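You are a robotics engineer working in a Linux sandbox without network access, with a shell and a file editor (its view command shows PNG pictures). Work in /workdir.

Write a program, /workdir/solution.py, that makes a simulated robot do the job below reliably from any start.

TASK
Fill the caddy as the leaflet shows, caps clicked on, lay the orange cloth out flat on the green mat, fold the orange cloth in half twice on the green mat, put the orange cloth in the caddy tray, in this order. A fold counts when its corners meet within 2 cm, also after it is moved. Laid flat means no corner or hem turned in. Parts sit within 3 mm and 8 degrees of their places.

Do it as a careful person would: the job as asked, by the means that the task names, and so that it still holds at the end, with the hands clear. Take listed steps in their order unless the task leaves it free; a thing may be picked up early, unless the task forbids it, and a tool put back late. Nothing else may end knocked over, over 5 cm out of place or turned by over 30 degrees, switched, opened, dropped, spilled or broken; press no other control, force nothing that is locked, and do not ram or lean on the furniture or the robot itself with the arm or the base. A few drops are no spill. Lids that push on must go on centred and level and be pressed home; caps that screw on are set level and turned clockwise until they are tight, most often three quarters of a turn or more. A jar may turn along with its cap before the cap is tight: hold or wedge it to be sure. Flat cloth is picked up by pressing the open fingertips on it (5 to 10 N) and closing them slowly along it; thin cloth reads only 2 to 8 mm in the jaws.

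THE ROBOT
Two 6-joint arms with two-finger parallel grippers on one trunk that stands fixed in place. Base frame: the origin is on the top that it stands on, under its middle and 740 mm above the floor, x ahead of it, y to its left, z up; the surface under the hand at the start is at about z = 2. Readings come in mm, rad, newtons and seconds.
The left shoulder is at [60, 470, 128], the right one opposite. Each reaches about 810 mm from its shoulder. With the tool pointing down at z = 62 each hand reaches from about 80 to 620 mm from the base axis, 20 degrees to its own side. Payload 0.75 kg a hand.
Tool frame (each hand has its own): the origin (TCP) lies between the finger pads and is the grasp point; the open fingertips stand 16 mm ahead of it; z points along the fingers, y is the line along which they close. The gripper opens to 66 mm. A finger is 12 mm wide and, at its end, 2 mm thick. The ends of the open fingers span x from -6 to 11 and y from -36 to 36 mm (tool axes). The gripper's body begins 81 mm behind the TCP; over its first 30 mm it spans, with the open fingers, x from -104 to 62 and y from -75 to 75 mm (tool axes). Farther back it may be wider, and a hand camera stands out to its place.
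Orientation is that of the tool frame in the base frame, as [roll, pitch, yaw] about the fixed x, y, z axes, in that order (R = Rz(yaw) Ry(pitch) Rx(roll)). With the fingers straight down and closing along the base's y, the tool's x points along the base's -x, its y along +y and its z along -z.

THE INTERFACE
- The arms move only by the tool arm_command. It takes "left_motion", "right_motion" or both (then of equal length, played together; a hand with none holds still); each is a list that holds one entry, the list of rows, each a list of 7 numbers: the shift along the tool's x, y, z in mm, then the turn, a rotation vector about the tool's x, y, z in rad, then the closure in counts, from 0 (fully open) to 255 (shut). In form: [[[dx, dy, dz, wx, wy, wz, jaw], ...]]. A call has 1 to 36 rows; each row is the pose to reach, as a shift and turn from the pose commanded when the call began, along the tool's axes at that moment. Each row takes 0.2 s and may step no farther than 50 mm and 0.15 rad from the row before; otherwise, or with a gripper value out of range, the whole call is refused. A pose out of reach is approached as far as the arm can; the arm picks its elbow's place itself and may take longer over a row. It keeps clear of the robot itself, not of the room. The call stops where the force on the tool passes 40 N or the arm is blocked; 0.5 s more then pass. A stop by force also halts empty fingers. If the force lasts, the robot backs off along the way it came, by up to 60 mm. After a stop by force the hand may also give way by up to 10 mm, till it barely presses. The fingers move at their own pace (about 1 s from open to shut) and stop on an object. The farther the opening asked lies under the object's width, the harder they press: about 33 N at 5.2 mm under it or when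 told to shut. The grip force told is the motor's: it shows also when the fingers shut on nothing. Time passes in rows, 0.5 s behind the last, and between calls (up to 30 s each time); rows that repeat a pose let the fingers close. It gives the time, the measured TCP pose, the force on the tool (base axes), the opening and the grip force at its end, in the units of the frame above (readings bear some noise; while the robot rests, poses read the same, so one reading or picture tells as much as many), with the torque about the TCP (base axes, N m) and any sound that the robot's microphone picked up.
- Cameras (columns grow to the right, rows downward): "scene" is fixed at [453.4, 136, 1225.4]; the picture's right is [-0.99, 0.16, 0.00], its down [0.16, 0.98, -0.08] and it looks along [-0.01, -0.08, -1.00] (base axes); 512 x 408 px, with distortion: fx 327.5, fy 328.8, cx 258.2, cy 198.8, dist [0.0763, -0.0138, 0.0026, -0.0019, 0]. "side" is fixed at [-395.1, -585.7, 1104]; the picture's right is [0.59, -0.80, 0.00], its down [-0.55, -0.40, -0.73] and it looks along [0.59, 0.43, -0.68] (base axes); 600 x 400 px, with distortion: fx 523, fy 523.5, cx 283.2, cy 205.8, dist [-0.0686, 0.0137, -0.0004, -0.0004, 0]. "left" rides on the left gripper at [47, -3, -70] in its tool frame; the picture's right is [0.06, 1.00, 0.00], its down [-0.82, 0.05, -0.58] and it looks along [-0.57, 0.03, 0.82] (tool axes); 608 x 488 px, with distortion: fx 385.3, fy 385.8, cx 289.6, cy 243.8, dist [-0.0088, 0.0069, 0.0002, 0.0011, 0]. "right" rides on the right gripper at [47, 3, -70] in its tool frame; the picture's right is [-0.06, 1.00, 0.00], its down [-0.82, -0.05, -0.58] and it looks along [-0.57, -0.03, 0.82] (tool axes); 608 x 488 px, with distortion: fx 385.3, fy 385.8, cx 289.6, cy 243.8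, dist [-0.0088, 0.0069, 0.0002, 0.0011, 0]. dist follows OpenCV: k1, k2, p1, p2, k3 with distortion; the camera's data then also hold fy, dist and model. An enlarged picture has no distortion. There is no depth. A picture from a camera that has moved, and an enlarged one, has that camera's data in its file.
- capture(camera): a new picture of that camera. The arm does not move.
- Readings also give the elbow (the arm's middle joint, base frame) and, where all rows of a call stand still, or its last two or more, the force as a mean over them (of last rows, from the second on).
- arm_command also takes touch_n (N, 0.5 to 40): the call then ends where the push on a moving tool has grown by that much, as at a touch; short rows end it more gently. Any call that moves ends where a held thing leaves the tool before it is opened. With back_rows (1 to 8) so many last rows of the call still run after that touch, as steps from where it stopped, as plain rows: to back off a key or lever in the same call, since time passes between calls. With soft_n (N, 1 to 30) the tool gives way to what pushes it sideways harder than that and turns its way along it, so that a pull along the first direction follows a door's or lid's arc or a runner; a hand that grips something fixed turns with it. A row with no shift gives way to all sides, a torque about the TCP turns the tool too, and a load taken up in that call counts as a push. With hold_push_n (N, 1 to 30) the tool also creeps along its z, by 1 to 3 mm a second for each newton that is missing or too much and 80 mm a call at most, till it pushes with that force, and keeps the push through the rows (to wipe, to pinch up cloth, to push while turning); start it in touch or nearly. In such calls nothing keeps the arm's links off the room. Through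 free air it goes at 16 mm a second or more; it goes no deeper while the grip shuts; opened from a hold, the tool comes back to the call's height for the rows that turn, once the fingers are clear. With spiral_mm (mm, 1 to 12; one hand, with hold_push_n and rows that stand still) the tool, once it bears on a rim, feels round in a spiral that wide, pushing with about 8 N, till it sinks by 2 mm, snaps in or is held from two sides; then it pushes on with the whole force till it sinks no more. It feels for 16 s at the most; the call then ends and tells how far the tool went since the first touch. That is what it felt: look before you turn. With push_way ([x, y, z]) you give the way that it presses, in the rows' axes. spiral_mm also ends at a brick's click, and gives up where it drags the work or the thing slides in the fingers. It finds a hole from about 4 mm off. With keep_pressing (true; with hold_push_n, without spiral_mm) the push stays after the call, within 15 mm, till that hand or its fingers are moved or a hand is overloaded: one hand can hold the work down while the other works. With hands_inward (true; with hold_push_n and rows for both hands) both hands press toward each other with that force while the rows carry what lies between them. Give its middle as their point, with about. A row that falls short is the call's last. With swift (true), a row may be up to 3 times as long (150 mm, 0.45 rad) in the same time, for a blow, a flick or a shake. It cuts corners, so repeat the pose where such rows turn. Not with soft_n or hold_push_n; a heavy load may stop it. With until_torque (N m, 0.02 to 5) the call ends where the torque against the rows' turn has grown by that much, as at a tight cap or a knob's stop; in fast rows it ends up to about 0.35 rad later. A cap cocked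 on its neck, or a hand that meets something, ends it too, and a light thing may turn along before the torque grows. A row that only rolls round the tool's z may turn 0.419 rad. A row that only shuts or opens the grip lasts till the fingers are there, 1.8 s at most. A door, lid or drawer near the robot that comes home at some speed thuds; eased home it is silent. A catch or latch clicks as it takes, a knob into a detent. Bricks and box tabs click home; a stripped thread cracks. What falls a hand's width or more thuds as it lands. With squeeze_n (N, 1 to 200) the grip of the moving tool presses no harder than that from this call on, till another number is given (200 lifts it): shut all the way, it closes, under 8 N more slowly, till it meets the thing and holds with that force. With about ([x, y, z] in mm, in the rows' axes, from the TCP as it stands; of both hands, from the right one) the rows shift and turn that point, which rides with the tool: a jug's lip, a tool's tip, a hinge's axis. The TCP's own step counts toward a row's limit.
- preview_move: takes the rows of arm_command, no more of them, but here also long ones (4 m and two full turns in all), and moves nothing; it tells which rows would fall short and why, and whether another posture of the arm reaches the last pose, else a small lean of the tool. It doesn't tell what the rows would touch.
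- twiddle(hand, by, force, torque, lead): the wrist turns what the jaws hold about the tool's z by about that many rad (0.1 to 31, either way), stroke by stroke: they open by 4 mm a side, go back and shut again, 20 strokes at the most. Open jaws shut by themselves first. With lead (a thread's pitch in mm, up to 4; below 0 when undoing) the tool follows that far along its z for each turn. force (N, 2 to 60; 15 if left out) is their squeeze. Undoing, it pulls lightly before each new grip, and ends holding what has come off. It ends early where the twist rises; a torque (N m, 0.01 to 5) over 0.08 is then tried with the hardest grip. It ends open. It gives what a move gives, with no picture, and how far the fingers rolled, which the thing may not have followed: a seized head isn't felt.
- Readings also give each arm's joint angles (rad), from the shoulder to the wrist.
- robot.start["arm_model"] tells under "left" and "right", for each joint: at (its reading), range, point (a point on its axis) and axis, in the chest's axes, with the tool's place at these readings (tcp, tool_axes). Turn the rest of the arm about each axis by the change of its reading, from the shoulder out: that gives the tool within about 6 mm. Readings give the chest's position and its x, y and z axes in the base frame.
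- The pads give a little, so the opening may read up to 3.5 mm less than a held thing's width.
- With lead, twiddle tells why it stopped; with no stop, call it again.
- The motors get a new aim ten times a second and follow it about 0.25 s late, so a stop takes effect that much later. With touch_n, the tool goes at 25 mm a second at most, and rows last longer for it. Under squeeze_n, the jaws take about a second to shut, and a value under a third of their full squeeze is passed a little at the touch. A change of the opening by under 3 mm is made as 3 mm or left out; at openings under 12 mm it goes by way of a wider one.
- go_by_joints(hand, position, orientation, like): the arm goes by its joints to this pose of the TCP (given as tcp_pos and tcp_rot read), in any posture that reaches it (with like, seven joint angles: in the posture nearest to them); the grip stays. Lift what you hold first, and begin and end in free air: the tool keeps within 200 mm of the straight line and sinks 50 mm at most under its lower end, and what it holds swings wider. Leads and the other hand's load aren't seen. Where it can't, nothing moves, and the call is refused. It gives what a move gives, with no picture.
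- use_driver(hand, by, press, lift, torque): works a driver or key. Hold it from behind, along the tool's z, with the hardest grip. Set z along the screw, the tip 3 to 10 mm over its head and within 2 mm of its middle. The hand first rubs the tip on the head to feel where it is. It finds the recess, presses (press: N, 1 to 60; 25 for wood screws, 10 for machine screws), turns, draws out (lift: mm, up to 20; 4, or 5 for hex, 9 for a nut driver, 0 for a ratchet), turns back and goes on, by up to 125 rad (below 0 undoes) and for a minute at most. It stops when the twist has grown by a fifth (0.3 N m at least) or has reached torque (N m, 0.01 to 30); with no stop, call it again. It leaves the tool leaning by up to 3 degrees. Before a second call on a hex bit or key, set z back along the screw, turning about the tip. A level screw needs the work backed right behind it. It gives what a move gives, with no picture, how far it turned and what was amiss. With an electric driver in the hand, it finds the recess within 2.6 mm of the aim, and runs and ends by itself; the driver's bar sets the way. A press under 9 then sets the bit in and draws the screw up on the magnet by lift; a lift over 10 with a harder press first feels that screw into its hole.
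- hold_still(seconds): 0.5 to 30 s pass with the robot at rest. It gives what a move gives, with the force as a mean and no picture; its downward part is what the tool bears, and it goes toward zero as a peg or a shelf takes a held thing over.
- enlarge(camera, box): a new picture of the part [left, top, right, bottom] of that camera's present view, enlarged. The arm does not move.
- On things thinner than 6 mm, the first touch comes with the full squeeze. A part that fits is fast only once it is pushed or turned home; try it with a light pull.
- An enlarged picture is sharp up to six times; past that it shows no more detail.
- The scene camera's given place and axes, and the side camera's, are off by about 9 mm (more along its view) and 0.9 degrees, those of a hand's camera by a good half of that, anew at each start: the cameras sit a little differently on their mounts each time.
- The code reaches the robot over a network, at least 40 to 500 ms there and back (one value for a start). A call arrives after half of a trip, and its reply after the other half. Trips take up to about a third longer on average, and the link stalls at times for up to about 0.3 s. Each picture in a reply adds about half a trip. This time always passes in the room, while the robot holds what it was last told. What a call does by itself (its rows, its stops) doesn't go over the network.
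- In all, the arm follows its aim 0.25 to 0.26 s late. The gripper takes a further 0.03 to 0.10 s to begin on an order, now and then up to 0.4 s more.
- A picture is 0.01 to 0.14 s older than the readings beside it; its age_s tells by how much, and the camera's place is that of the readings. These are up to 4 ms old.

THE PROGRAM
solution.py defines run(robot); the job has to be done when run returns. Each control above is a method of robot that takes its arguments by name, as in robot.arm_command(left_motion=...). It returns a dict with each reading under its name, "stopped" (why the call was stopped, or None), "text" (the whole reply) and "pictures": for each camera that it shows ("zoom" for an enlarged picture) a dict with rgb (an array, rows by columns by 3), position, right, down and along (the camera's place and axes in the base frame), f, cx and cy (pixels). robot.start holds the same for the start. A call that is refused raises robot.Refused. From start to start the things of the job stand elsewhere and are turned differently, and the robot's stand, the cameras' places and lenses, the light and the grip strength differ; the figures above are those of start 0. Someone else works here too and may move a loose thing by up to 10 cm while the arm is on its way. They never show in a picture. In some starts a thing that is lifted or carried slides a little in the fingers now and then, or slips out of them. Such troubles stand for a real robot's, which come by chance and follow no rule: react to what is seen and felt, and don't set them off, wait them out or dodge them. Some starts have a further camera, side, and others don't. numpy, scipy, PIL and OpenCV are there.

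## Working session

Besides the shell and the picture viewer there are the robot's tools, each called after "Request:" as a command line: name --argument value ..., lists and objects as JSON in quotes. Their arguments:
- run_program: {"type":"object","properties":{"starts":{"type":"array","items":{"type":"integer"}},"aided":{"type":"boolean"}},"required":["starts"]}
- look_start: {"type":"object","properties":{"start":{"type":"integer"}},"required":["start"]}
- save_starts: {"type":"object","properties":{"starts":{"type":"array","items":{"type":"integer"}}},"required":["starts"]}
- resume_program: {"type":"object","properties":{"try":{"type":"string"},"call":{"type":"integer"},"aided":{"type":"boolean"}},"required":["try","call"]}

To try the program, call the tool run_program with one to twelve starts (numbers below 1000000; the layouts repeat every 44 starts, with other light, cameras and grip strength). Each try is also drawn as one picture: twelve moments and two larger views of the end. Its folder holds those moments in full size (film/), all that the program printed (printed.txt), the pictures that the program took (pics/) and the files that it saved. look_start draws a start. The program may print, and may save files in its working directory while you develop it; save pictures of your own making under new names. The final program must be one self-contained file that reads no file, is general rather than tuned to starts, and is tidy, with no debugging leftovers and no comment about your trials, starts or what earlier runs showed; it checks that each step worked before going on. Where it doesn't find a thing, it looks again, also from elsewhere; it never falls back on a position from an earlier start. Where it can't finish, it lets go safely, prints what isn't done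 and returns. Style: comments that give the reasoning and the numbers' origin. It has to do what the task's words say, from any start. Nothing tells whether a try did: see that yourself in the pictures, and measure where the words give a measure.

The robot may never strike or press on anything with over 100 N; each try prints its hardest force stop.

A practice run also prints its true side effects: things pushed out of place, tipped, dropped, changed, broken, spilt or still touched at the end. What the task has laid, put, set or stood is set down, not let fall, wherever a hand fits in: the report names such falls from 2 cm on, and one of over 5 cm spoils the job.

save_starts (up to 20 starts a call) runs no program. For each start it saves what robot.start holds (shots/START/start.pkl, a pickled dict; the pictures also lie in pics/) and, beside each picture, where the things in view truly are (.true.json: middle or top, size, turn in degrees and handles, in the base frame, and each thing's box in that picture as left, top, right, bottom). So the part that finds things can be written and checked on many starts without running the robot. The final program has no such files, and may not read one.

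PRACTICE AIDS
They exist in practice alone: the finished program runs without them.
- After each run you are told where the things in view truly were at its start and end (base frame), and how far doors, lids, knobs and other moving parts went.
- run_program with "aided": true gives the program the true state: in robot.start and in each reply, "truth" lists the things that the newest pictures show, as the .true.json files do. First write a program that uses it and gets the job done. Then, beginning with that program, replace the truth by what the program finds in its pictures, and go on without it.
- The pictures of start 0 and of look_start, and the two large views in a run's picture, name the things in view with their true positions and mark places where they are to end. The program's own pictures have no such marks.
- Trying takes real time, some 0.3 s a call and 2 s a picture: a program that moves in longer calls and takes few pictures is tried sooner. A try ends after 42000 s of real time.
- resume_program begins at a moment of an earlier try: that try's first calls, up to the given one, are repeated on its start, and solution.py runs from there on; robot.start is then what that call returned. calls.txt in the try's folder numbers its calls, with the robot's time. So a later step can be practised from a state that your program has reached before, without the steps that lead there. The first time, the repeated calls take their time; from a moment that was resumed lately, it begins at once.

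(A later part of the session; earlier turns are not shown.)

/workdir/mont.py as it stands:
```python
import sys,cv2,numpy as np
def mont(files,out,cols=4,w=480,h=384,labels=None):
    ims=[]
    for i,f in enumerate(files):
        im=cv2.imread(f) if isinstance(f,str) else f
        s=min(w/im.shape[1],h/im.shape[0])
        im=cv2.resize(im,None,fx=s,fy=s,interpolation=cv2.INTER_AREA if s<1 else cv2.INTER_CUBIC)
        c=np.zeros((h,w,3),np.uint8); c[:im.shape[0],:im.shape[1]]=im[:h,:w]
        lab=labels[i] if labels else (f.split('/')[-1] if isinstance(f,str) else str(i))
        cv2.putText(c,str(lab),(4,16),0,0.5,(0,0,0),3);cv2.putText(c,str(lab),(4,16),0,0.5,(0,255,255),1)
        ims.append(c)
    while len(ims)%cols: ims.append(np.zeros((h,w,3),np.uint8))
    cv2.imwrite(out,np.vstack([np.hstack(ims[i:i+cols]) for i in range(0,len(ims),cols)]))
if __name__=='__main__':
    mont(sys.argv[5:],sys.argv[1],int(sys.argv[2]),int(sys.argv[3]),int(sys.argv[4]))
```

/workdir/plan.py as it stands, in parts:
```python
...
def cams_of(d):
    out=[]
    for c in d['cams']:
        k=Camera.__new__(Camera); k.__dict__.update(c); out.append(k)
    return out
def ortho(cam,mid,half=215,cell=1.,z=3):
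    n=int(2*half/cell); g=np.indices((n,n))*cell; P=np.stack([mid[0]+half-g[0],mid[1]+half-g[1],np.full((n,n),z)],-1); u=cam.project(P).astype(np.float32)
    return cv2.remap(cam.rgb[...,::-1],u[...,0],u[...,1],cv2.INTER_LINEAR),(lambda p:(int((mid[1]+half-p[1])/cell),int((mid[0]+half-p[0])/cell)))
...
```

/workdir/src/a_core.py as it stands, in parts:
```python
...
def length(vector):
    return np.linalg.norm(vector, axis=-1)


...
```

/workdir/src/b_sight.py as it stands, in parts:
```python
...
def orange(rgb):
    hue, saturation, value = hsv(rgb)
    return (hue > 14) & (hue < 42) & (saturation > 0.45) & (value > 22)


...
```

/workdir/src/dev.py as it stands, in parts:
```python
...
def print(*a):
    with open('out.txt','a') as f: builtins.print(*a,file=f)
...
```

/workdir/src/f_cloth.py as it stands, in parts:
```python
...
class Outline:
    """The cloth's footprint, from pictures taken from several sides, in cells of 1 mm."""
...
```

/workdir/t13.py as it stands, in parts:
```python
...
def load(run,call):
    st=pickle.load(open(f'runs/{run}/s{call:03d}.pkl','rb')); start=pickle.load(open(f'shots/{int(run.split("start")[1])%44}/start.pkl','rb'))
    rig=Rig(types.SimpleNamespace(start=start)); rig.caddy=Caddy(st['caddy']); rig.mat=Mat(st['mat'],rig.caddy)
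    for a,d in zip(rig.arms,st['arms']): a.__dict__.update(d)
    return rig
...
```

```bash
cd /workdir && cat src/a_core.py && cat src/c_rig.py
```

```text
import copy
import itertools

import cv2
import numpy as np
from scipy.ndimage import binary_fill_holes, distance_transform_edt, map_coordinates
from scipy.optimize import least_squares
from scipy.spatial.transform import Rotation

# ---------------------------------------------------------------------------
# Geometry.  Lengths are mm and angles rad; a pose is (position, axes as columns).
# ---------------------------------------------------------------------------

X, Y, Z = np.eye(3)


class Trouble(Exception):
    """A step could not be done, and trying on would not help."""


class Setback(Trouble):
    """An attempt went wrong, and another may go better."""


def turn(vector):
    return cv2.Rodrigues(np.asarray(vector, float))[0]


def turn_of(axes):
    return Rotation.from_matrix(axes).as_rotvec()


def unit(vector):
    vector = np.asarray(vector, float)
    return vector / (np.linalg.norm(vector, axis=-1, keepdims=True) + 1e-12)


def length(vector):
    return np.linalg.norm(vector, axis=-1)


def wrap(angle):
    return (angle + np.pi) % (2 * np.pi) - np.pi


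def level(angle):
    """The level unit vector with this bearing."""
    return np.array([np.cos(angle), np.sin(angle), 0.0])


def bearing(vector):
    return np.arctan2(vector[1], vector[0])


def at_height(point, z):
    return np.array([point[0], point[1], z], float)


def tool_axes(heading, lean=0.0, spin=0.0):
    """Fingers down, then leant to point along the heading, then rolled about themselves."""
    return turn(Z * heading) @ turn(-Y * lean) @ np.diag([-1.0, 1.0, -1.0]) @ turn(Z * spin)


def raised(pose, height):
    return pose[0] + height * Z, pose[1]


def between(first, last, share):
    return (first[0] + share * (last[0] - first[0]),
            first[1] @ turn(share * turn_of(first[1].T @ last[1])))


class Camera:
    """A picture with the lens and the pose that it was taken with."""

    def __init__(self, picture):
        self.rgb = picture["rgb"]
        self.smooth = cv2.GaussianBlur(self.rgb.astype(np.float32), (0, 0), 0.7)
        self.position = np.array(picture["position"], float)
        u, _, vt = np.linalg.svd(np.array([picture[k] for k in ("right", "down", "along")], float).T)
        self.axes = u @ vt
        self.focus = np.array([picture["f"], picture.get("fy", picture["f"])], float)
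        self.middle = np.array([picture["cx"], picture["cy"]], float)
        self.dist = np.array(picture.get("dist", [0] * 5), float)

    def placed(self, position, axes):
        other = copy.copy(self)
        other.position, other.axes = position, axes
        return other

    def nudged(self, change):
        return self.placed(self.position + change[:3], turn(change[3:6]) @ self.axes)

    def depth(self, points):
        return (np.asarray(points) - self.position) @ self.axes[:, 2]

    def project(self, points):
        local = (np.asarray(points, float) - self.position) @ self.axes
        # The lens model holds only near the picture, so what lies far outside is pinned there.
        x, y = (np.clip(local[..., k] / np.maximum(local[..., 2], 1e-3), -1.5, 1.5) for k in (0, 1))
        k1, k2, p1, p2, k3 = self.dist
        r2 = x * x + y * y
        gain = 1 + r2 * (k1 + r2 * (k2 + r2 * k3))
        bent = np.stack([x * gain + 2 * p1 * x * y + p2 * (r2 + 2 * x * x),
                         y * gain + p1 * (r2 + 2 * y * y) + 2 * p2 * x * y], -1)
        return bent * self.focus + self.middle

    def sees(self, points, margin=3):
        pixels = self.project(points)
        size = np.array(self.rgb.shape[1::-1])
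        return (self.depth(points) > 20) & np.all((pixels >= margin) & (pixels <= size - 1 - margin), -1)

    def rays(self, pixels):
        matrix = np.array([[self.focus[0], 0, self.middle[0]], [0, self.focus[1], self.middle[1]], [0, 0, 1]])
        pixels = np.asarray(pixels, float)
        flat = cv2.undistortPoints(pixels.reshape(-1, 1, 2), matrix, self.dist).reshape(-1, 2)
        return (np.c_[flat, np.ones(len(flat))] @ self.axes.T).reshape(pixels.shape[:-1] + (3,))

    def on_plane(self, pixels, z):
        rays = self.rays(pixels)
        return self.position + rays * ((z - self.position[2]) / rays[..., 2])[..., None]


def sample(image, pixels, order=1):
    return map_coordinates(image, [pixels[..., 1], pixels[..., 0]], order=order, mode="nearest")


# ---------------------------------------------------------------------------
# One arm: its kinematics, and how the truth and the command differ from its readings.
# ---------------------------------------------------------------------------

# Shoulder to elbow, elbow to wrist, wrist to TCP, the upper arm's kink and the joints' ranges,
# all from robot.start["arm_model"].  Joints: waist, shoulder, elbow, roll, pitch, roll.
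UPPER_ARM, FOREARM, WRIST, KINK = 305.9, 300.0, 199.7, 0.1956
LOWEST = np.array([-3.0, -1.78, 0.20, -3.0, 0.05, -3.0])
HIGHEST = np.array([3.0, 1.21, 3.05, 3.0, 2.15, 3.0])
FLANGE = np.array([[0, 0, 1], [0, 1, 0], [-1, 0, 0.0]])
# A soft joint stops short of its command: by its give times the arm's weight on it (rad per
# kg m) and by its friction (rad).  Both are first guesses; Arm.learn() refines them.
GIVE = np.array([0, -0.018, -0.027, -0.3, 0, 0])
FRICTION = np.array([0.005, 0.010, 0.0105, 0.0035, 0.006, 0.007])
# How much each joint yields to a torque, against the others.
SOFTNESS = np.array([1, 1, 1.5, 4, 4, 4])
# How far each error of an arm is to be expected from zero.  The task's text gives "some
# millimetres and 2 to 6 degrees" at the tool, and 5 mm and half a degree for a hand's camera.
ERROR_SPREAD = np.r_[0.015, [0.03] * 5,     # the joints' zeros
                     0.05, 0.05, 0.1, 0.1,  # bending under weight, shoulder to wrist pitch
                     4, 4, 4, 0.01, 0.01,   # the foot's place and tilt
                     [3.5] * 3, [0.006] * 3]  # the camera on its mount


class Arm:
    def __init__(self, name, start):
        self.name = name
        self.shoulder = np.array(start["arm_model"][name]["point"][1], float) + [0, 0, start["chest position"][2]]
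        self.errors = np.zeros(len(ERROR_SPREAD))
        # The left arm is the right one's mirror image, so three of its joints count backwards.
        self.signs = np.array([-1, 1, 1, -1, 1, -1]) if name == "left" else np.ones(6)
        self.jaw = 0
        self.read(start)
        self.way = np.zeros(6)
        self.lead = np.array([-FRICTION, 0 * FRICTION, FRICTION])
        self.goal = self.q
        self.aim = self.forward(self.q + GIVE * self.weight(self.q))
        self.aim_known = False
        self.target = None
        # The camera's mount as the task's text gives it: pitched by 35 degrees, rolled by 0.06 rad.
        roll = turn(Z * (-0.06 if name == "left" else 0.06))
        self.mount = (roll @ [47.0, 0, -70.0], roll @ turn(-Y * np.radians(35)) @ turn(Z * np.pi / 2))
        self.lens = Camera(start["pictures"][name])
        self.sightings, self.tips = [], None

    def read(self, reply):
        self.reading = (np.array(reply[self.name + "_tcp_pos"], float),
                        Rotation.from_euler("xyz", reply[self.name + "_tcp_rot"]).as_matrix())
        self.q = np.array(reply[self.name + "_joint angles"])[[0, 1, 3, 4, 5, 6]] * self.signs
        self.width = reply[self.name + "_width"]
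        self.force = np.array(reply[self.name + "_wrist_force"], float)

    def links(self, q):
        """The tool's pose, and each joint's axis and a point on it."""
        waist = turn(Z * q[0])
        upper = waist @ turn(Y * (q[1] + KINK - np.pi / 2))
        fore = upper @ turn(Y * (q[2] - KINK))
        rolled = fore @ turn(X * q[3])
        hand = rolled @ turn(Y * q[4]) @ turn(X * q[5])
        elbow = self.shoulder + UPPER_ARM * upper[:, 0]
        wrist = elbow + FOREARM * fore[:, 0]
        return ((wrist + WRIST * hand[:, 0], hand @ FLANGE),
                np.array([Z, waist[:, 1], waist[:, 1], fore[:, 0], rolled[:, 1], hand[:, 0]]),
                np.array([self.shoulder, self.shoulder, elbow, wrist, wrist, wrist]))

    def forward(self, q):
        return self.links(q)[0]

    def inverse(self, pose):
        """The joints for a pose, with the wrist bent the way that it starts; None out of reach."""
        position, axes = pose
        wrist = position - WRIST * axes[:, 2] - self.shoulder
        cosine = (wrist @ wrist - UPPER_ARM ** 2 - FOREARM ** 2) / (2 * UPPER_ARM * FOREARM)
        if abs(cosine) > 1:
            return None
        bend = np.arccos(cosine)
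        rise = (np.arctan2(wrist[2], np.hypot(wrist[0], wrist[1]))
                + np.arctan2(FOREARM * np.sin(bend), UPPER_ARM + FOREARM * np.cos(bend)))
        m = (turn(Z * bearing(wrist)) @ turn(Y * (bend - rise))).T @ axes @ FLANGE.T
        return np.array([bearing(wrist), np.pi / 2 - rise - KINK, bend + KINK, np.arctan2(m[1, 0], -m[2, 0]),
                         np.arccos(np.clip(m[0, 0], -1, 1)), np.arctan2(m[0, 1], m[0, 2])])

    def weight(self, q):
        """The arm's weight as a moment about each joint (kg m), from rough masses of its links."""
        (position, axes), joint_axes, points = self.links(q)
        centres = np.array([(points[1] + points[2]) / 2, (points[2] + points[3]) / 2, points[3],
                            position - 90 * axes[:, 2]])
        masses = np.array([1.0, 0.9, 0.3, 0.8]) * (np.array([2, 3, 5, 6]) > np.arange(6)[:, None])
        arms = masses @ centres - masses.sum(1)[:, None] * points
        return (arms[:, 0] * joint_axes[:, 1] - arms[:, 1] * joint_axes[:, 0]) / 1000

    def joint_errors(self, q):
        return self.errors[:6] + np.r_[0, self.errors[6:10], 0] * self.weight(q)

    def truly(self, q):
        """Where the tool truly is when the joints read q."""
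        position, axes = self.forward(q + self.joint_errors(q))
        tilt = turn([self.errors[13], self.errors[14], 0])
        return self.shoulder + self.errors[10:13] + tilt @ (position - self.shoulder), tilt @ axes

    def joints_for(self, pose):
        """What the joints have to read for the tool to be truly at this pose; None out of reach."""
        tilt = turn([self.errors[13], self.errors[14], 0]).T
        true_q = self.inverse((self.shoulder + tilt @ (pose[0] - self.shoulder - self.errors[10:13]), tilt @ pose[1]))
        if true_q is None:
            return None
        q = true_q - self.joint_errors(true_q - self.errors[:6])
        return q if np.all((q > LOWEST) & (q < HIGHEST)) else None

    def reaches(self, pose, elbow=0.45):
        """Whether the pose can be had with elbow and wrist bent; straight, they fall short of commands."""
        q = self.joints_for(pose)
        return q is not None and q[2] > elbow and q[4] > 0.22

    def read_camera(self, camera):
        """A picture's own pose is free of the readings' noise, so it gives the joints best."""
        axes = camera.axes @ self.mount[1].T
        q = self.inverse((camera.position - axes @ self.mount[0], axes))
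        if q is not None and np.abs(q - self.q).max() < 0.1:
            self.q = q

    def true_mount(self, errors=None):
        errors = self.errors if errors is None else errors
        return self.mount[0] + errors[15:18], turn(errors[18:21]) @ self.mount[1]

    def eye(self, pose):
        """The hand camera's pose when the tool is at this one."""
        offset, axes = self.true_mount()
        return pose[0] + pose[1] @ offset, pose[1] @ axes

    def eye_slopes(self, q):
        """How the hand camera shifts and turns with each of the arm's errors, as columns."""
        pose, joint_axes, points = self.links(q + self.joint_errors(q))
        eye, none = self.eye(pose)[0], np.zeros((3, 3))
        joints = np.c_[np.cross(joint_axes, eye - points), joint_axes].T
        tilts = np.c_[np.cross([X, Y], eye - self.shoulder), [X, Y]].T
        return np.c_[joints, (joints * self.weight(q))[:, 1:5], np.r_[np.eye(3), none], tilts,
                     np.r_[pose[1], none], np.r_[none, pose[1]]]

    @property
    def pose(self):
        return self.truly(self.q)

    def heading(self, point):
        return bearing(np.asarray(point)[:2] - self.shoulder[:2])

    def sinking_way(self):
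        """The way to shift the command so that the soft joints press straight down and don't wander."""
        (position, _), joint_axes, points = self.links(self.q)
        slopes = np.cross(joint_axes, position - points)
        # Friction holds part of the load, so that about 0.7 of the springs' give shows.
        return unit(0.7 * unit(-(SOFTNESS * slopes[:, 2]) @ slopes) - 0.3 * Z)

    def command_for(self, q):
        """The pose to command so that the joints go on to q, given the way that each goes."""
        change = q - self.goal
        self.way = np.where(np.abs(change) > 3e-4, np.sign(change), self.way)
        self.goal = np.where(np.abs(change) > 3e-4, q, self.goal)
        self.aim_q = q + GIVE * self.weight(q) + self.lead[self.way.astype(int) + 1, np.arange(6)]
        return self.forward(self.aim_q)

    def learn(self, start_q):
        """After a free move: what is left to the goal corrects the command or the joints' leads."""
        short = self.goal - self.q
        if not self.aim_known:
            # Pressing shifts the command by an amount that isn't told, but doesn't turn it.
            self.aim = (self.aim[0] + self.reading[0] - self.forward(self.goal)[0], self.aim[1])
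            self.aim_known = True
        elif np.abs(short).max() < 0.04:
            moved = np.abs(self.q - start_q) > 0.001
            self.lead[self.way.astype(int) + 1, np.arange(6)] += 0.6 * short * moved
            usual = np.outer([-1, 0, 1], FRICTION)
            self.lead = usual + np.clip(self.lead - usual, -0.015, 0.015)


# ---------------------------------------------------------------------------
# The robot as a whole: moving its arms to true poses, and looking.
# ---------------------------------------------------------------------------

ROW_TIME, ROWS_A_CALL = 0.2, 36
SHUT, FULL_WIDTH = 255, 66.0
# Views of a point from which an arm's errors can be told apart, as
# (heading away from the arm's own, lean, spin, distance).
CALIBRATION_VIEWS = [(0, 0.0, 0, 400), (0.45, 0.35, 0.3, 280), (0, 0.0, 0.9, 260), (0, 0.55, 0, 270),
                     (-0.45, 0.3, -0.3, 250), (0, 0.0, -0.9, 260)]


def jaw_for(width):
    return int(round(np.clip(SHUT * (1 - width / FULL_WIDTH), 0, SHUT)))


class Rig:
    def __init__(self, robot):
        self.robot = robot
        self.left, self.right = Arm("left", robot.start), Arm("right", robot.start)
        self.arms = (self.left, self.right)
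        self.fixed_cameras = [name for name in ("scene", "side") if name in robot.start["pictures"]]
        self.caddy = self.mat = self.landmarks = None
        self.surveyed, self.heard = False, []

    def rows_for(self, arm, poses):
        """What the joints have to read at each of these true poses."""
        plan = [arm.joints_for(pose) for pose in poses]
        if any(q is None for q in plan):
            raise Setback("the %s hand cannot reach %s" % (arm.name, poses[-1][0].round()))
        return plan

    def move(self, paths, speed=190.0, turning=0.55, jaws=None, rest=0, free=True, **options):
        """Takes each arm's tool through its list of true poses along straight lines, in step.

        Speed is in mm/s and turning in rad/s.  `free` says that nothing pushes on the tools, so
        that where they end tells of the joints' friction.
        """
        corners = {arm: [arm.target or arm.pose] + list(path) for arm, path in paths.items()}
        poses = {arm: [] for arm in paths}
        for k in range(len(next(iter(paths.values())))):
            seconds = max(max(length(c[k + 1][0] - c[k][0]) / speed,
                              length(turn_of(c[k][1].T @ c[k + 1][1])) / turning) for c in corners.values())
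            count = max(1, int(np.ceil(seconds / ROW_TIME)))
            for arm, c in corners.items():
                poses[arm] += [between(c[k], c[k + 1], (n + 1) / count) for n in range(count)]
        plans = {arm: self.rows_for(arm, poses[arm] + poses[arm][-1:] * rest) for arm in paths}
        for arm, path in paths.items():
            arm.target = path[-1]
        return self.play(plans, jaws, free, **options)

    def swing(self, goals, jaws=None):
        """Takes each arm to a true pose by turning its joints evenly, which no wrist can snag on."""
        ends = {arm: self.rows_for(arm, [pose])[0] for arm, pose in goals.items()}
        count = 1 + int(max(np.abs(q - arm.q).max() for arm, q in ends.items()) / 0.12)
        for arm, pose in goals.items():
            arm.target = pose
        return self.play({arm: list(np.linspace(arm.q, q, count + 1)[1:]) for arm, q in ends.items()}, jaws)

    def play(self, plans, jaws=None, free=True, **options):
        """Sends each arm through its list of joint readings; returns the last reply."""
        before = {arm: arm.q for arm in plans}
        for arm, jaw in (jaws or {}).items():
            arm.jaw = jaw
        steps = {arm: [(arm.forward(arm.q), arm.aim)] + [(arm.forward(q), arm.command_for(q)) for q in plan]
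                 for arm, plan in plans.items()}
        rows = {arm: [] for arm in plans}
        for k in range(1, len(next(iter(steps.values())))):
            # A row may step 50 mm and 0.15 rad at the most; a longer one is cut up.
            count = 1 + int(max(max(length(s[k][1][0] - s[k - 1][1][0]) / 48,
                                    length(turn_of(s[k - 1][1][1].T @ s[k][1][1])) / 0.135) for s in steps.values()))
            for arm, s in steps.items():
                rows[arm] += [tuple(between(a, b, (n + 1) / count) for a, b in zip(s[k - 1], s[k]))
                              for n in range(count)]
        first, total = 0, len(next(iter(rows.values())))
        while first < total:
            # Beyond 1.4 rad from a call's start, rotation vectors step farther than their turns do.
            last = first + 1
            while last < min(total, first + ROWS_A_CALL) and all(
                    length(turn_of(arm.aim[1].T @ rows[arm][last][1][1])) < 1.4 for arm in rows):
                last += 1
            reply = self.send({arm: rows[arm][first:last] for arm in rows}, **options)
            first = total if reply["stopped"] else last
        for arm in plans:
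            if free and not reply["stopped"]:
                arm.learn(before[arm])
        return reply

    def send(self, rows, gradually=False, **options):
        """One call.  Rows are (reading expected, pose commanded) for each arm.

        The fingers are told their new opening at once, or gradually over the rows.
        """
        motions = {}
        for arm, steps in rows.items():
            position, axes = arm.aim
            jaws = np.linspace(jaw_for(arm.width) if gradually else arm.jaw, arm.jaw, len(steps) + 1)[1:]
            # Under 12 mm the gripper doesn't follow small steps, so the last of the way is one step.
            jaws[jaws > jaw_for(13)] = arm.jaw if arm.jaw > jaw_for(13) else jaw_for(13)
            motions[arm.name + "_motion"] = [[
                [*map(float, axes.T @ (aim[0] - position)), *map(float, turn_of(axes.T @ aim[1])), int(round(jaw))]
                for (_, aim), jaw in zip(steps, jaws)]]
        reply = self.robot.arm_command(**motions, **options)
        self.heard.append(str(reply.get("heard", "")))
        if "hand out of reach" in reply["text"] and not reply["stopped"] and any(
                np.abs(motion)[..., :6].max() > 1e-6 for motion in motions.values()):
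            reply["stopped"] = "out of reach"
        for arm in self.arms:
            arm.read(reply)
        for arm, steps in rows.items():
            expected, arm.aim = steps[-1]
            if "is now the measured one" in (reply["stopped"] or "") and "touch_n" not in options:
                arm.aim = arm.reading
            elif reply["stopped"]:
                # The robot has put the command where the tool got to, which only the readings tell.
                expected, aim = min(steps, key=lambda step: length(step[0][0] - arm.reading[0])
                                    + 100 * length(turn_of(step[0][1].T @ arm.reading[1])))
                arm.aim = (aim[0] + arm.reading[0] - expected[0], aim[1])
            elif "hold_push_n" in options:
                ahead = arm.aim[1] @ options.get("push_way", Z)
                arm.aim = (arm.aim[0] + ahead * (ahead @ (arm.reading[0] - expected[0])), arm.aim[1])
            else:
                continue
            arm.goal, arm.target, arm.aim_known = arm.q, None, False
        if reply["stopped"] and "touch_n" not in options and "spiral_mm" not in options:
            raise Setback("a move was stopped: " + reply["stopped"])
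        return reply

    def stay(self, jaws, rows=1, **options):
        """Works the fingers and leaves the commanded poses as they are."""
        for arm, jaw in jaws.items():
            arm.jaw = jaw
        return self.send({arm: [(arm.reading, arm.aim)] * rows for arm in jaws}, **options)

    def settle(self, arms, within=1.5, tries=3):
        """Repeats the last pose until the tools stand that near to it."""
        for _ in range(tries):
            off = [arm for arm in arms if length(arm.pose[0] - arm.target[0]) > within]
            if not off:
                return
            for arm in off:
                arm.goal = arm.q
            self.move({arm: [arm.target] for arm in off})

    def ease_in(self, arm, pose):
        """Comes down on a pose from 20 mm above it, and returns the picture taken there.

        Every joint gets a run-up well beyond its friction, always from the same side.  So the tool
        ends within about half a millimetre of where it did the time before.
        """
        q, above = self.rows_for(arm, [pose, raised(pose, 20)])
        above = np.where(np.abs(q - above) < 0.002, q, above)
        # What the way down lacks of that is made up beforehand, up there, where nothing is near.
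        extra = np.where(q > above, 1, -1) * np.maximum(0.012 + FRICTION - np.abs(q - above), 0)
        arm.target = pose
        self.play({arm: [above] + [above - share * extra for share in (1, 1, 0.5)]
                   + list(np.linspace(above, q, 6))}, free=False)
        return self.picture(arm)

    def ease_on(self, arm, depth):
        """Goes straight down from where the tool is.  Joints that would barely move are left stuck."""
        change = self.rows_for(arm, [raised(arm.pose, -depth)])[0] - arm.q
        shares = np.linspace(0, 1, 4 + int(depth / 6))[1:]
        self.play({arm: [arm.goal + share * change * (np.abs(change) > 0.0015) for share in shares]}, free=False)
        arm.target = None

    def picture(self, arm):
        """A picture from the hand's camera, with the pose that the camera truly has."""
        camera = Camera(self.robot.capture(camera=arm.name)["pictures"][arm.name])
        arm.read_camera(camera)
        return camera.placed(*arm.eye(arm.pose))

    def learn_from(self, arm, camera):
        """Refines the arm's errors by the landmarks in its newest picture, and places that anew."""
        span, slack = (0.14, 15) if not arm.sightings else (0.05, 8) if len(arm.sightings) < 4 else (0.012, 3)
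        seen = Sighting(camera, self.landmarks, span, slack)
        if seen.good:
            arm.sightings.append((arm.q, seen))
            calibrate(self.arms, self.landmarks, 0.01 if self.surveyed else 100)
        return camera.placed(*arm.eye(arm.pose))

    def look(self, arm):
        return self.learn_from(arm, self.picture(arm))

    def view_of(self, arm, point, aside=0.0, lean=0.0, spin=0.0, distance=300.0, high=0.2):
        """The tool's pose that shows the point `high` rad above the picture's middle, clear of the fingers."""
        axes = tool_axes(arm.heading(point) + aside, lean, spin)
        sight = axes @ arm.mount[1] @ unit([0, -np.tan(high), 1])
        return np.asarray(point) - distance * sight - axes @ arm.mount[0], axes

    def home(self, arm):
        """A pose above the table in front of the arm's shoulder, out of the other arm's way."""
        inward = -np.sign(arm.shoulder[1])
        return at_height(arm.shoulder + 250 * level(0.3 * inward), 280), tool_axes(0.3 * inward)

    def fix_aim(self, arm):
        """Makes the commanded pose known: rows go from it, and go_by_joints alone sets it outright."""
        arm.goal = arm.q
        aim = arm.command_for(arm.q)
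        try:
            reply = self.robot.go_by_joints(hand=arm.name, position=aim[0].tolist(),
                                            orientation=Rotation.from_matrix(aim[1]).as_euler("xyz").tolist(),
                                            like=np.insert(arm.q * arm.signs, 2, 0).tolist())
        except self.robot.Refused:
            return
        arm.read(reply)
        arm.aim, arm.aim_known, arm.goal, arm.target = aim, not reply["stopped"], arm.q, None

    def rise(self, arms, height=240):
        """Lifts the hands straight up, as near to this height as they can."""
        paths = {}
        for arm in arms:
            place, axes = arm.pose
            poses = [(at_height(place, max(place[2], z)), axes) for z in np.arange(height, 0, -20)]
            paths[arm] = [next((pose for pose in poses if arm.reaches(pose)), arm.pose)]
            arm.target = None
        self.move(paths, free=False)

    def go_home(self, arms):
        self.rise(arms)
        for arm in arms:
            self.fix_aim(arm)
        self.swing({arm: self.home(arm) for arm in arms})

    def find_station(self, rough):
        """Finds caddy and mat with the left hand's camera.  The caddy so found anchors the frame."""
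        for view in CALIBRATION_VIEWS:
            self.swing({self.left: self.view_of(self.left, at_height(rough.place, 10) - 30 * Y, *view[:3], 400)})
            camera = self.picture(self.left)
            self.caddy = find_caddy(camera)
            seen = self.caddy and Sighting(camera, [self.caddy], 0.1, 25)
            self.mat = seen and seen.good and find_mat(seen.camera, self.caddy)
            if self.mat:
                self.mat.loose, self.landmarks = 8.0, [self.caddy, self.mat]
                self.learn_from(self.left, camera)
                return
        raise Trouble("the caddy and the mat were not found")

    def survey(self):
        """Finds the mat and the caddy, and calibrates both arms on them."""
        self.go_home(self.arms)
        for name in self.fixed_cameras:
            rough = find_caddy(Camera(self.robot.capture(camera=name)["pictures"][name]))
            if rough:
                break
        else:
            raise Trouble("no fixed camera shows the caddy")
        self.find_station(rough)
        for arm in self.arms:
            # The caddy has the most edges; where it is out of reach, the arm's side of the mat serves.
            middle = self.mat.world([0, np.sign(arm.shoulder[1]) * 130, 0])
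            point = self.caddy.world([90, -50, 10]) if arm is self.left else self.mat.world([60, 90, 0])
            pictures = []
            for view in CALIBRATION_VIEWS[arm is self.left:]:
                poses = [self.view_of(arm, target, *view) for target in (point, middle)]
                self.swing({arm: poses[0] if arm.reaches(poses[0], 0.6) else poses[1]})
                pictures.append(self.look(arm).rgb)
            # The last view is of the mat alone, against which the black fingertips stand out.
            self.swing({arm: self.view_of(arm, middle, 0, 0.15, 0, 300)})
            camera = self.picture(arm)
            arm.tips = find_tips(arm, pictures + [camera.rgb])
            self.learn_from(arm, camera)
            if len(arm.sightings) < 4 or arm.tips is None:
                raise Trouble("the %s hand's camera could not be calibrated" % arm.name)
            self.swing({arm: self.home(arm)})
            self.mat.loose = 0.5
        # The caddy is loose: from here on it is tracked, and only the mat still serves for calibration.
        self.surveyed = self.caddy.stale = True
        self.caddy = self.mat.caddy = Caddy(self.caddy.place)
```

```bash
cd /workdir && cat plan.py && COLS=7 SKIP=0 W=265 python3 plan.py 013 1 2 3 4 5 2>&1 | head -20; ls -la v/a.png
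```

```text
# plan.py RUNPREFIX starts... : plan views of saved outlines (o*.pkl) with true corners -> v/a.png
from off import *
from mont import mont
def cams_of(d):
    out=[]
    for c in d['cams']:
        k=Camera.__new__(Camera); k.__dict__.update(c); out.append(k)
    return out
def ortho(cam,mid,half=215,cell=1.,z=3):
    n=int(2*half/cell); g=np.indices((n,n))*cell; P=np.stack([mid[0]+half-g[0],mid[1]+half-g[1],np.full((n,n),z)],-1); u=cam.project(P).astype(np.float32)
    return cv2.remap(cam.rgb[...,::-1],u[...,0],u[...,1],cv2.INTER_LINEAR),(lambda p:(int((mid[1]+half-p[1])/cell),int((mid[0]+half-p[0])/cell)))
def show(f,half=215):
    d=pickle.load(open(f,'rb')); cams=cams_of(d); o=Outline(cams,d['around']); mid=(o.rim.max(0)+o.rim.min(0))/2
    k=int(np.argmax([(c&o.mask).sum() for c in o.covered])); im,px=ortho(cams[k],mid,half)
    for p in o.rim[::5]: cv2.circle(im,px(p),0,(255,255,255))
    for i,c in enumerate(d['C']): cv2.circle(im,px(c),4,(255,0,0),1); cv2.putText(im,str(i),px(c+[4,-4,0]),0,.5,(255,0,0),2)
    for a,b in d['marks']: cv2.circle(im,px(a),9,(0,0,255),2)
    return im
if __name__=='__main__':
    ims=[];lab=[]; cols=int(os.environ.get('COLS',6)); skip=int(os.environ.get('SKIP',1))
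    for s in sys.argv[2:]:
        fs=sorted(glob.glob(f'runs/{sys.argv[1]}_start{s}/o*.pkl'))[skip:skip+cols]
        ims+=[show(f) for f in fs]+[np.zeros((9,9,3),np.uint8)]*(cols-len(fs)); lab+=[f'{s} {f[-7:-4]}' for f in fs]+['']*(cols-len(fs))
    w=int(os.environ.get('W',270)); mont(ims,'v/a.png',cols,w,w,lab)
-rw-r--r-- 1 agent agent 2712174 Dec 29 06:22 v/a.png
```

View /workdir/v/a.png

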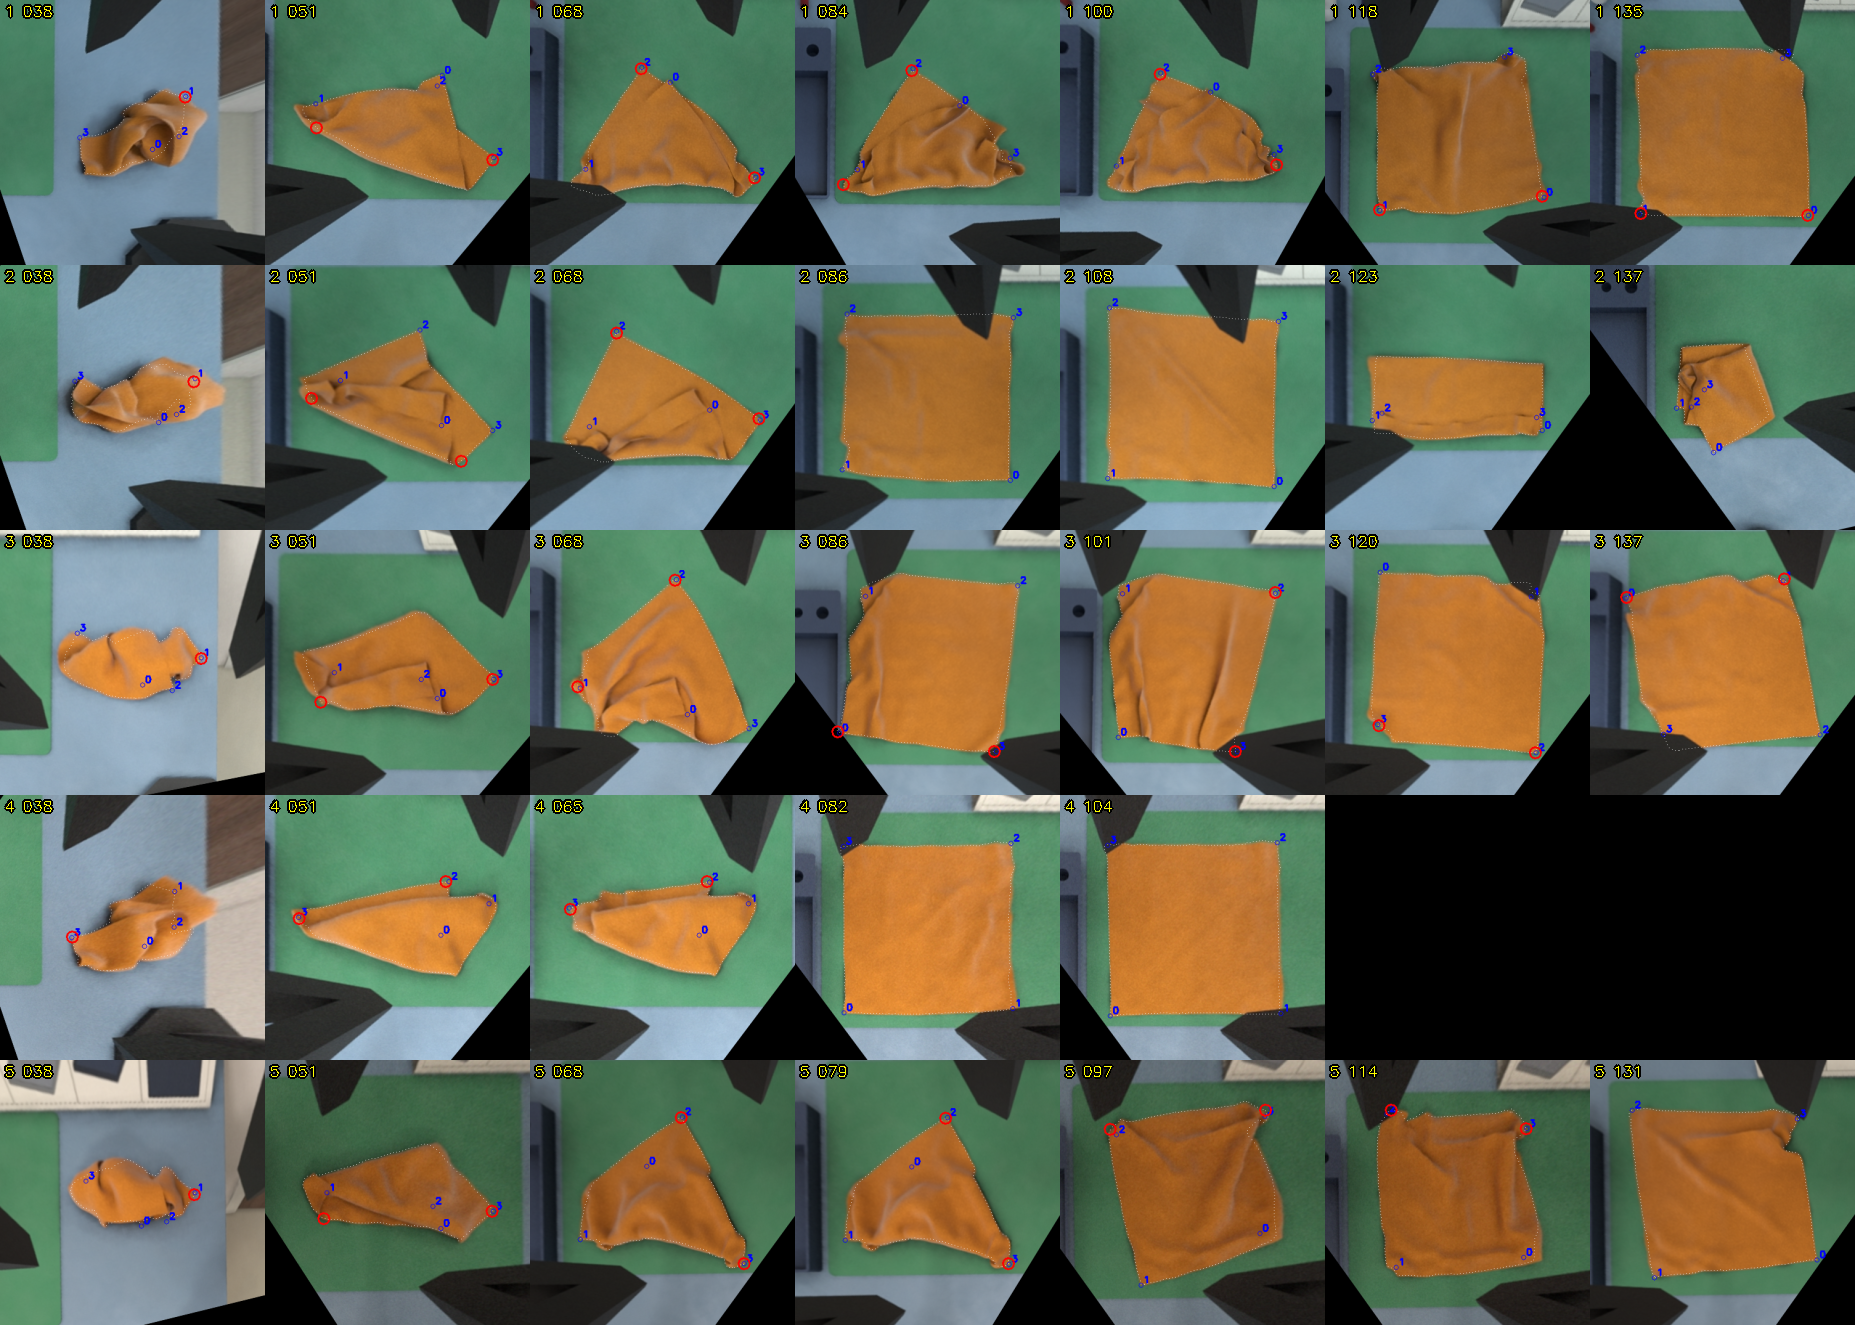

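```bash
cd /workdir && cat > cz.py <<'EOF'
# cz.py run_start:call:corner ... : close crops of a corner in all cameras of a saved outline -> v/a.png
from plan import *
ims=[];lab=[]
for a in sys.argv[1:]:
    r,n,k=a.split(':'); d=pickle.load(open(f'runs/{r}/o{int(n):03d}.pkl','rb')); c=d['C'][int(k)]
    best=max(cams_of(d),key=lambda cam:orange(ortho(cam,c,50,1.)[0][...,::-1].copy()).sum())
    im,px=ortho(best,c,60,.5); cv2.circle(im,px(c),3,(255,0,0),1); ims.append(im); lab.append(a[9:]+' z%d'%c[2])
mont(ims,'v/a.png',6,240,240,lab)
EOF
python3 cz.py 013_start3:86:1 013_start3:101:1 013_start3:120:1 013_start3:137:1 013_start3:120:3 013_start3:137:3 013_start5:97:3 013_start5:114:3 013_start5:131:3 013_start1:118:3 013_start1:135:3 013_start1:135:1 2>&1 | head; grep -h "CLOTH\|PAIR\|SETBACK" runs/013_start3/out.txt | cut -c1-150 | head -40
```

```text
  CLOTH round 0 area 17954 [[316, -405, 1], [360, -500, 4], [308, -453, 12], [401, -299, 1]] 0.24 47.0
  CLOTH shut [[306, -410, 1], [343, -484, 9], [307, -454, 1], [399, -294, 1]] 0.23 44.0
  CLOTH hang [[307, -343, 158], [354, -332, 362], [344, -291, 179], [354, -303, 61]] 0.12 391.0
  CLOTH open [[321, -95, 17], [367, 73, 18], [352, -69, 3], [352, -187, 6]] 0.44 32.0
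  CLOTH round 1 area 33392 [[321, -95, 17], [363, 72, 14], [352, -69, 3], [352, -187, 6]] 0.45 33.0
  PAIR [315.  94.   3.] [ 352. -185.    3.] adj False D 281.44271175498574 score 275.6472460128178
  CLOTH shut [[323, -88, 14], [356, 68, 39], [352, -69, 3], [348, -154, 2]] 0.4 39.0
  CLOTH hang2 [[507, -53, 245], [574, 107, 226], [527, -47, 78], [527, -107, 269]] 0.26 297.0
  CLOTH laid [[251, -40, 10], [296, 132, 3], [471, -23, 3], [233, -111, 3]] 0.56 28.0
  CLOTH open [[251, -40, 11], [296, 132, 3], [470, -23, 3], [229, -141, 2]] 0.59 27.0
  CLOTH round 2 area 43825 [[251, -41, 11], [294, 132, 3], [470, -23, 3], [228, -141, 6]] 0.59 28.0
  PAIR [469. -21.   3.] [296. 137.   3.] adj True D 234.29255216502295 score 542.2995444241295
  CLOTH shut [[251, -41, 11], [309, 102, 2], [452, 1, 2], [232, -141, 4]] 0.57 30.0
  CLOTH hang2 [[105, 150, 76], [135, 96, 274], [155, -93, 268], [144, -37, 21]] 0.16 294.0
  CLOTH laid [[252, 176, 1], [476, 94, 2], [487, -89, 2], [224, -80, 6]] 0.86 23.0
  CLOTH open [[258, 176, 1], [476, 132, 2], [494, -116, 3], [227, -78, 6]] 0.9 21.0
  CLOTH round 3 area 68427 [[258, 176, 1], [479, 134, 3], [496, -113, 3], [228, -78, 6]] 0.91 21.0
  PAIR [260. 179.   3.] [228. -75.   3.] adj True D 256.00781238079435 score 555.2972017377041
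  CLOTH shut [[255, 171, 7], [480, 133, 3], [485, -115, 3], [234, -47, 2]] 0.86 20.0
  SETBACK the pinch missed the cloth
  CLOTH round 4 area 61535 [[247, 140, 3], [480, 133, 3], [481, -115, 3], [225, -53, 4]] 0.82 28.0
  PAIR [ 483. -115.    3.] [225. -50.   3.] adj True D 266.0620228442985 score 601.6715453827534
  CLOTH shut [[247, 140, 3], [481, 132, 3], [449, -103, 2], [248, -60, 2]] 0.78 28.0
  CLOTH hang2 [[536, 112, 24], [539, -124, 65], [512, -103, 271], [528, 118, 257]] 0.17 291.0
  CLOTH laid [[515, 126, 3], [475, -123, 3], [223, -102, 11], [264, 123, 3]] 0.91 31.0
  CLOTH open [[511, 120, 3], [471, -125, 3], [217, -133, 3], [263, 123, 3]] 0.95 17.0
  CLOTH round 5 area 72805 [[510, 119, 3], [470, -126, 3], [217, -134, 4], [263, 123, 3]] 0.96 17.0
  PAIR [262. 121.   3.] [ 218. -133.    3.] adj True D 257.78285435614214 score 591.4033983856388
  CLOTH shut [[502, 124, 3], [469, -126, 3], [223, -104, 2], [268, 110, 3]] 0.88 20.0
  CLOTH hang2 [[509, 152, 91], [523, -96, 77], [520, -99, 267], [517, 106, 259]] 0.17 301.0
  CLOTH laid [[444, 164, 3], [475, -87, 3], [224, -113, 3], [224, 116, 3]] 0.87 23.0
  CLOTH open [[447, 167, 3], [475, -87, 3], [223, -150, 2], [226, 107, 3]] 0.92 17.0
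  CLOTH round 6 area 70182 [[447, 167, 3], [475, -87, 3], [224, -147, 3], [225, 107, 3]] 0.92 18.0
  PAIR [478. -89.   3.] [448. 167.   3.] adj True D 257.75181861628056 score 598.572587057893
  CLOTH shut [[453, 136, 2], [486, -64, 3], [230, -149, 3], [225, 107, 3]] 0.88 17.0
  CLOTH hang2 [[166, 109, 273], [167, -93, 264], [136, -139, 57], [128, 117, 68]] 0.17 297.0
  CLOTH laid [[497, 107, 2], [487, -99, 2], [237, -148, 3], [239, 120, 10]] 0.92 17.0
  CLOTH open [[500, 138, 2], [485, -129, 2], [239, -149, 3], [241, 120, 11]] 0.96 13.0
  CLOTH round 7 area 72380 [[503, 133, 3], [486, -125, 3], [239, -149, 3], [241, 120, 11]] 0.96 13.0
  PAIR [ 239. -146.    3.] [243. 118.   3.] adj True D 264.030301291348 score 563.8951009491452
```

View /workdir/v/a.png

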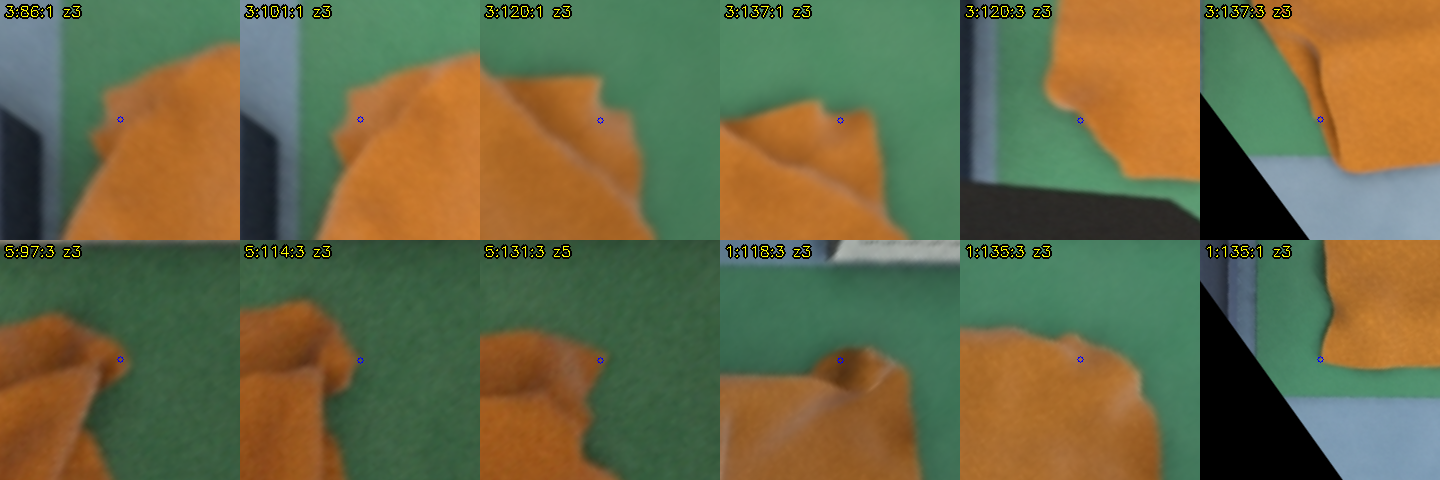

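```bash
cd /workdir && cat > t20.py <<'EOF'
from plan import *
import glob
rows=[]; cache=[]
for f in sorted(glob.glob('runs/01[23]_start*/o*.pkl')):
    d=pickle.load(open(f,'rb'))
    if d['tag'] not in('pair','single','flat','smooth'): continue
    o=Outline(cams_of(d),d['around']); cache.append((f,o.rim,o.vertices,o.area,d['C'],d['tag']))
pickle.dump(cache,open('cache_o.pkl','wb')); print(len(cache))
EOF
python3 t20.py 2>&1 | tail -3
cat > t21.py <<'EOF'
from off import *
np.set_printoptions(suppress=True,linewidth=200,precision=1)
cache=pickle.load(open('cache_o.pkl','rb'))
def resample(rim):
    from scipy.ndimage import gaussian_filter1d
    r=gaussian_filter1d(rim,1.,axis=0,mode='wrap'); s=np.r_[0,np.cumsum(length(np.roll(r,-1,0)-r))]; t=np.arange(0,s[-1]); r=np.r_[r,r[:1]]
    return np.stack([np.interp(t,s,r[:,k]) for k in range(3)],-1)
def feat(rim,v,a=5,b=32):
    k0=np.argmin(length(rim-v)); best=None
    for k in range(k0-8,k0+9,2):
        sides=[rim[(k+s*np.arange(a,b))%len(rim)][:,:2] for s in(1,-1)]; L=[]
        for p in sides:
            m=p.mean(0); u=np.linalg.svd(p-m,full_matrices=False)[2][0]; u*=np.sign(u@(p[-1]-p[0])); L.append((m,u,np.abs((p-m)@[-u[1],u[0]]).max()))
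        ang=np.degrees(np.arccos(np.clip(L[0][1]@L[1][1],-1,1)))
        t=np.linalg.lstsq(np.c_[L[0][1],-L[1][1]],L[1][0]-L[0][0],rcond=None)[0]; x=L[0][0]+t[0]*L[0][1]
        c=(L[0][2]+L[1][2],ang,length(rim[:,:2]-x).min())
        if best is None or c[0]<best[0]: best=c
    return best
T=[];F=[]
for f,rim,V,area,C,tag in cache:
    if not 24000<area<66000: continue
    rim=resample(rim); d=length(V[:,None,:2]-C[None,:,:2])
    for v,dd in zip(V,d):
        x=feat(rim,v); (T if dd.min()<9 else F).append(x+(dd.min(),))
T=np.array(T);F=np.array(F); print(len(T),len(F))
sc=lambda A:np.hypot(np.hypot(A[:,0]/3,(A[:,1]-90)/10),A[:,2]/3.5)
for th in (.8,1,1.3,1.6,2,2.5,3): print(th,(sc(T)<th).sum(),(sc(F)<th).sum(),(F[sc(F)<th,3]>25).sum())
print(T[np.argsort(sc(T))][::5].T); print(F[np.argsort(sc(F))][:14].T)
EOF
python3 t21.py 2>&1 | head -40
```

```text
68
72 202
0.8 28 1 1
1 37 3 2
1.3 43 8 5
1.6 47 12 7
2 50 21 12
2.5 52 41 28
3 55 58 38
[[  0.5   0.6   0.9   0.7   1.2   0.8   0.8   0.7   2.6   2.7   1.9   1.9   5.    3.5   1.6]
 [ 91.3  88.6  93.9  95.2  89.9  83.8  92.9  82.9  83.6  95.1  70.1  66.6 122.7  54.  163.7]
 [  0.5   1.4   0.6   0.3   1.8   1.1   2.6   2.1   0.6   3.5   1.9   6.9   0.1  12.8   0.5]
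 [  1.6   2.3   3.4   2.7   1.7   4.6   3.2   1.8   5.1   1.8   8.7   1.8   1.1   1.8   2.9]]
[[  1.    0.8   1.5   2.4   0.9   2.7   2.7   1.4   2.4   1.3   3.    1.4   2.6   2.9]
 [ 95.2  94.9  97.8  86.3  99.   83.8  83.8  85.5 100.1 101.8  89.6  78.8  97.8  97.5]
 [  0.7   2.1   1.1   1.8   2.4   1.9   1.9   3.8   1.3   3.    4.1   3.4   3.8   4.2]
 [ 42.3  47.4   9.7   9.3   9.   58.5  59.8  59.1   9.   43.3  30.   16.5  35.2  11.1]]
```

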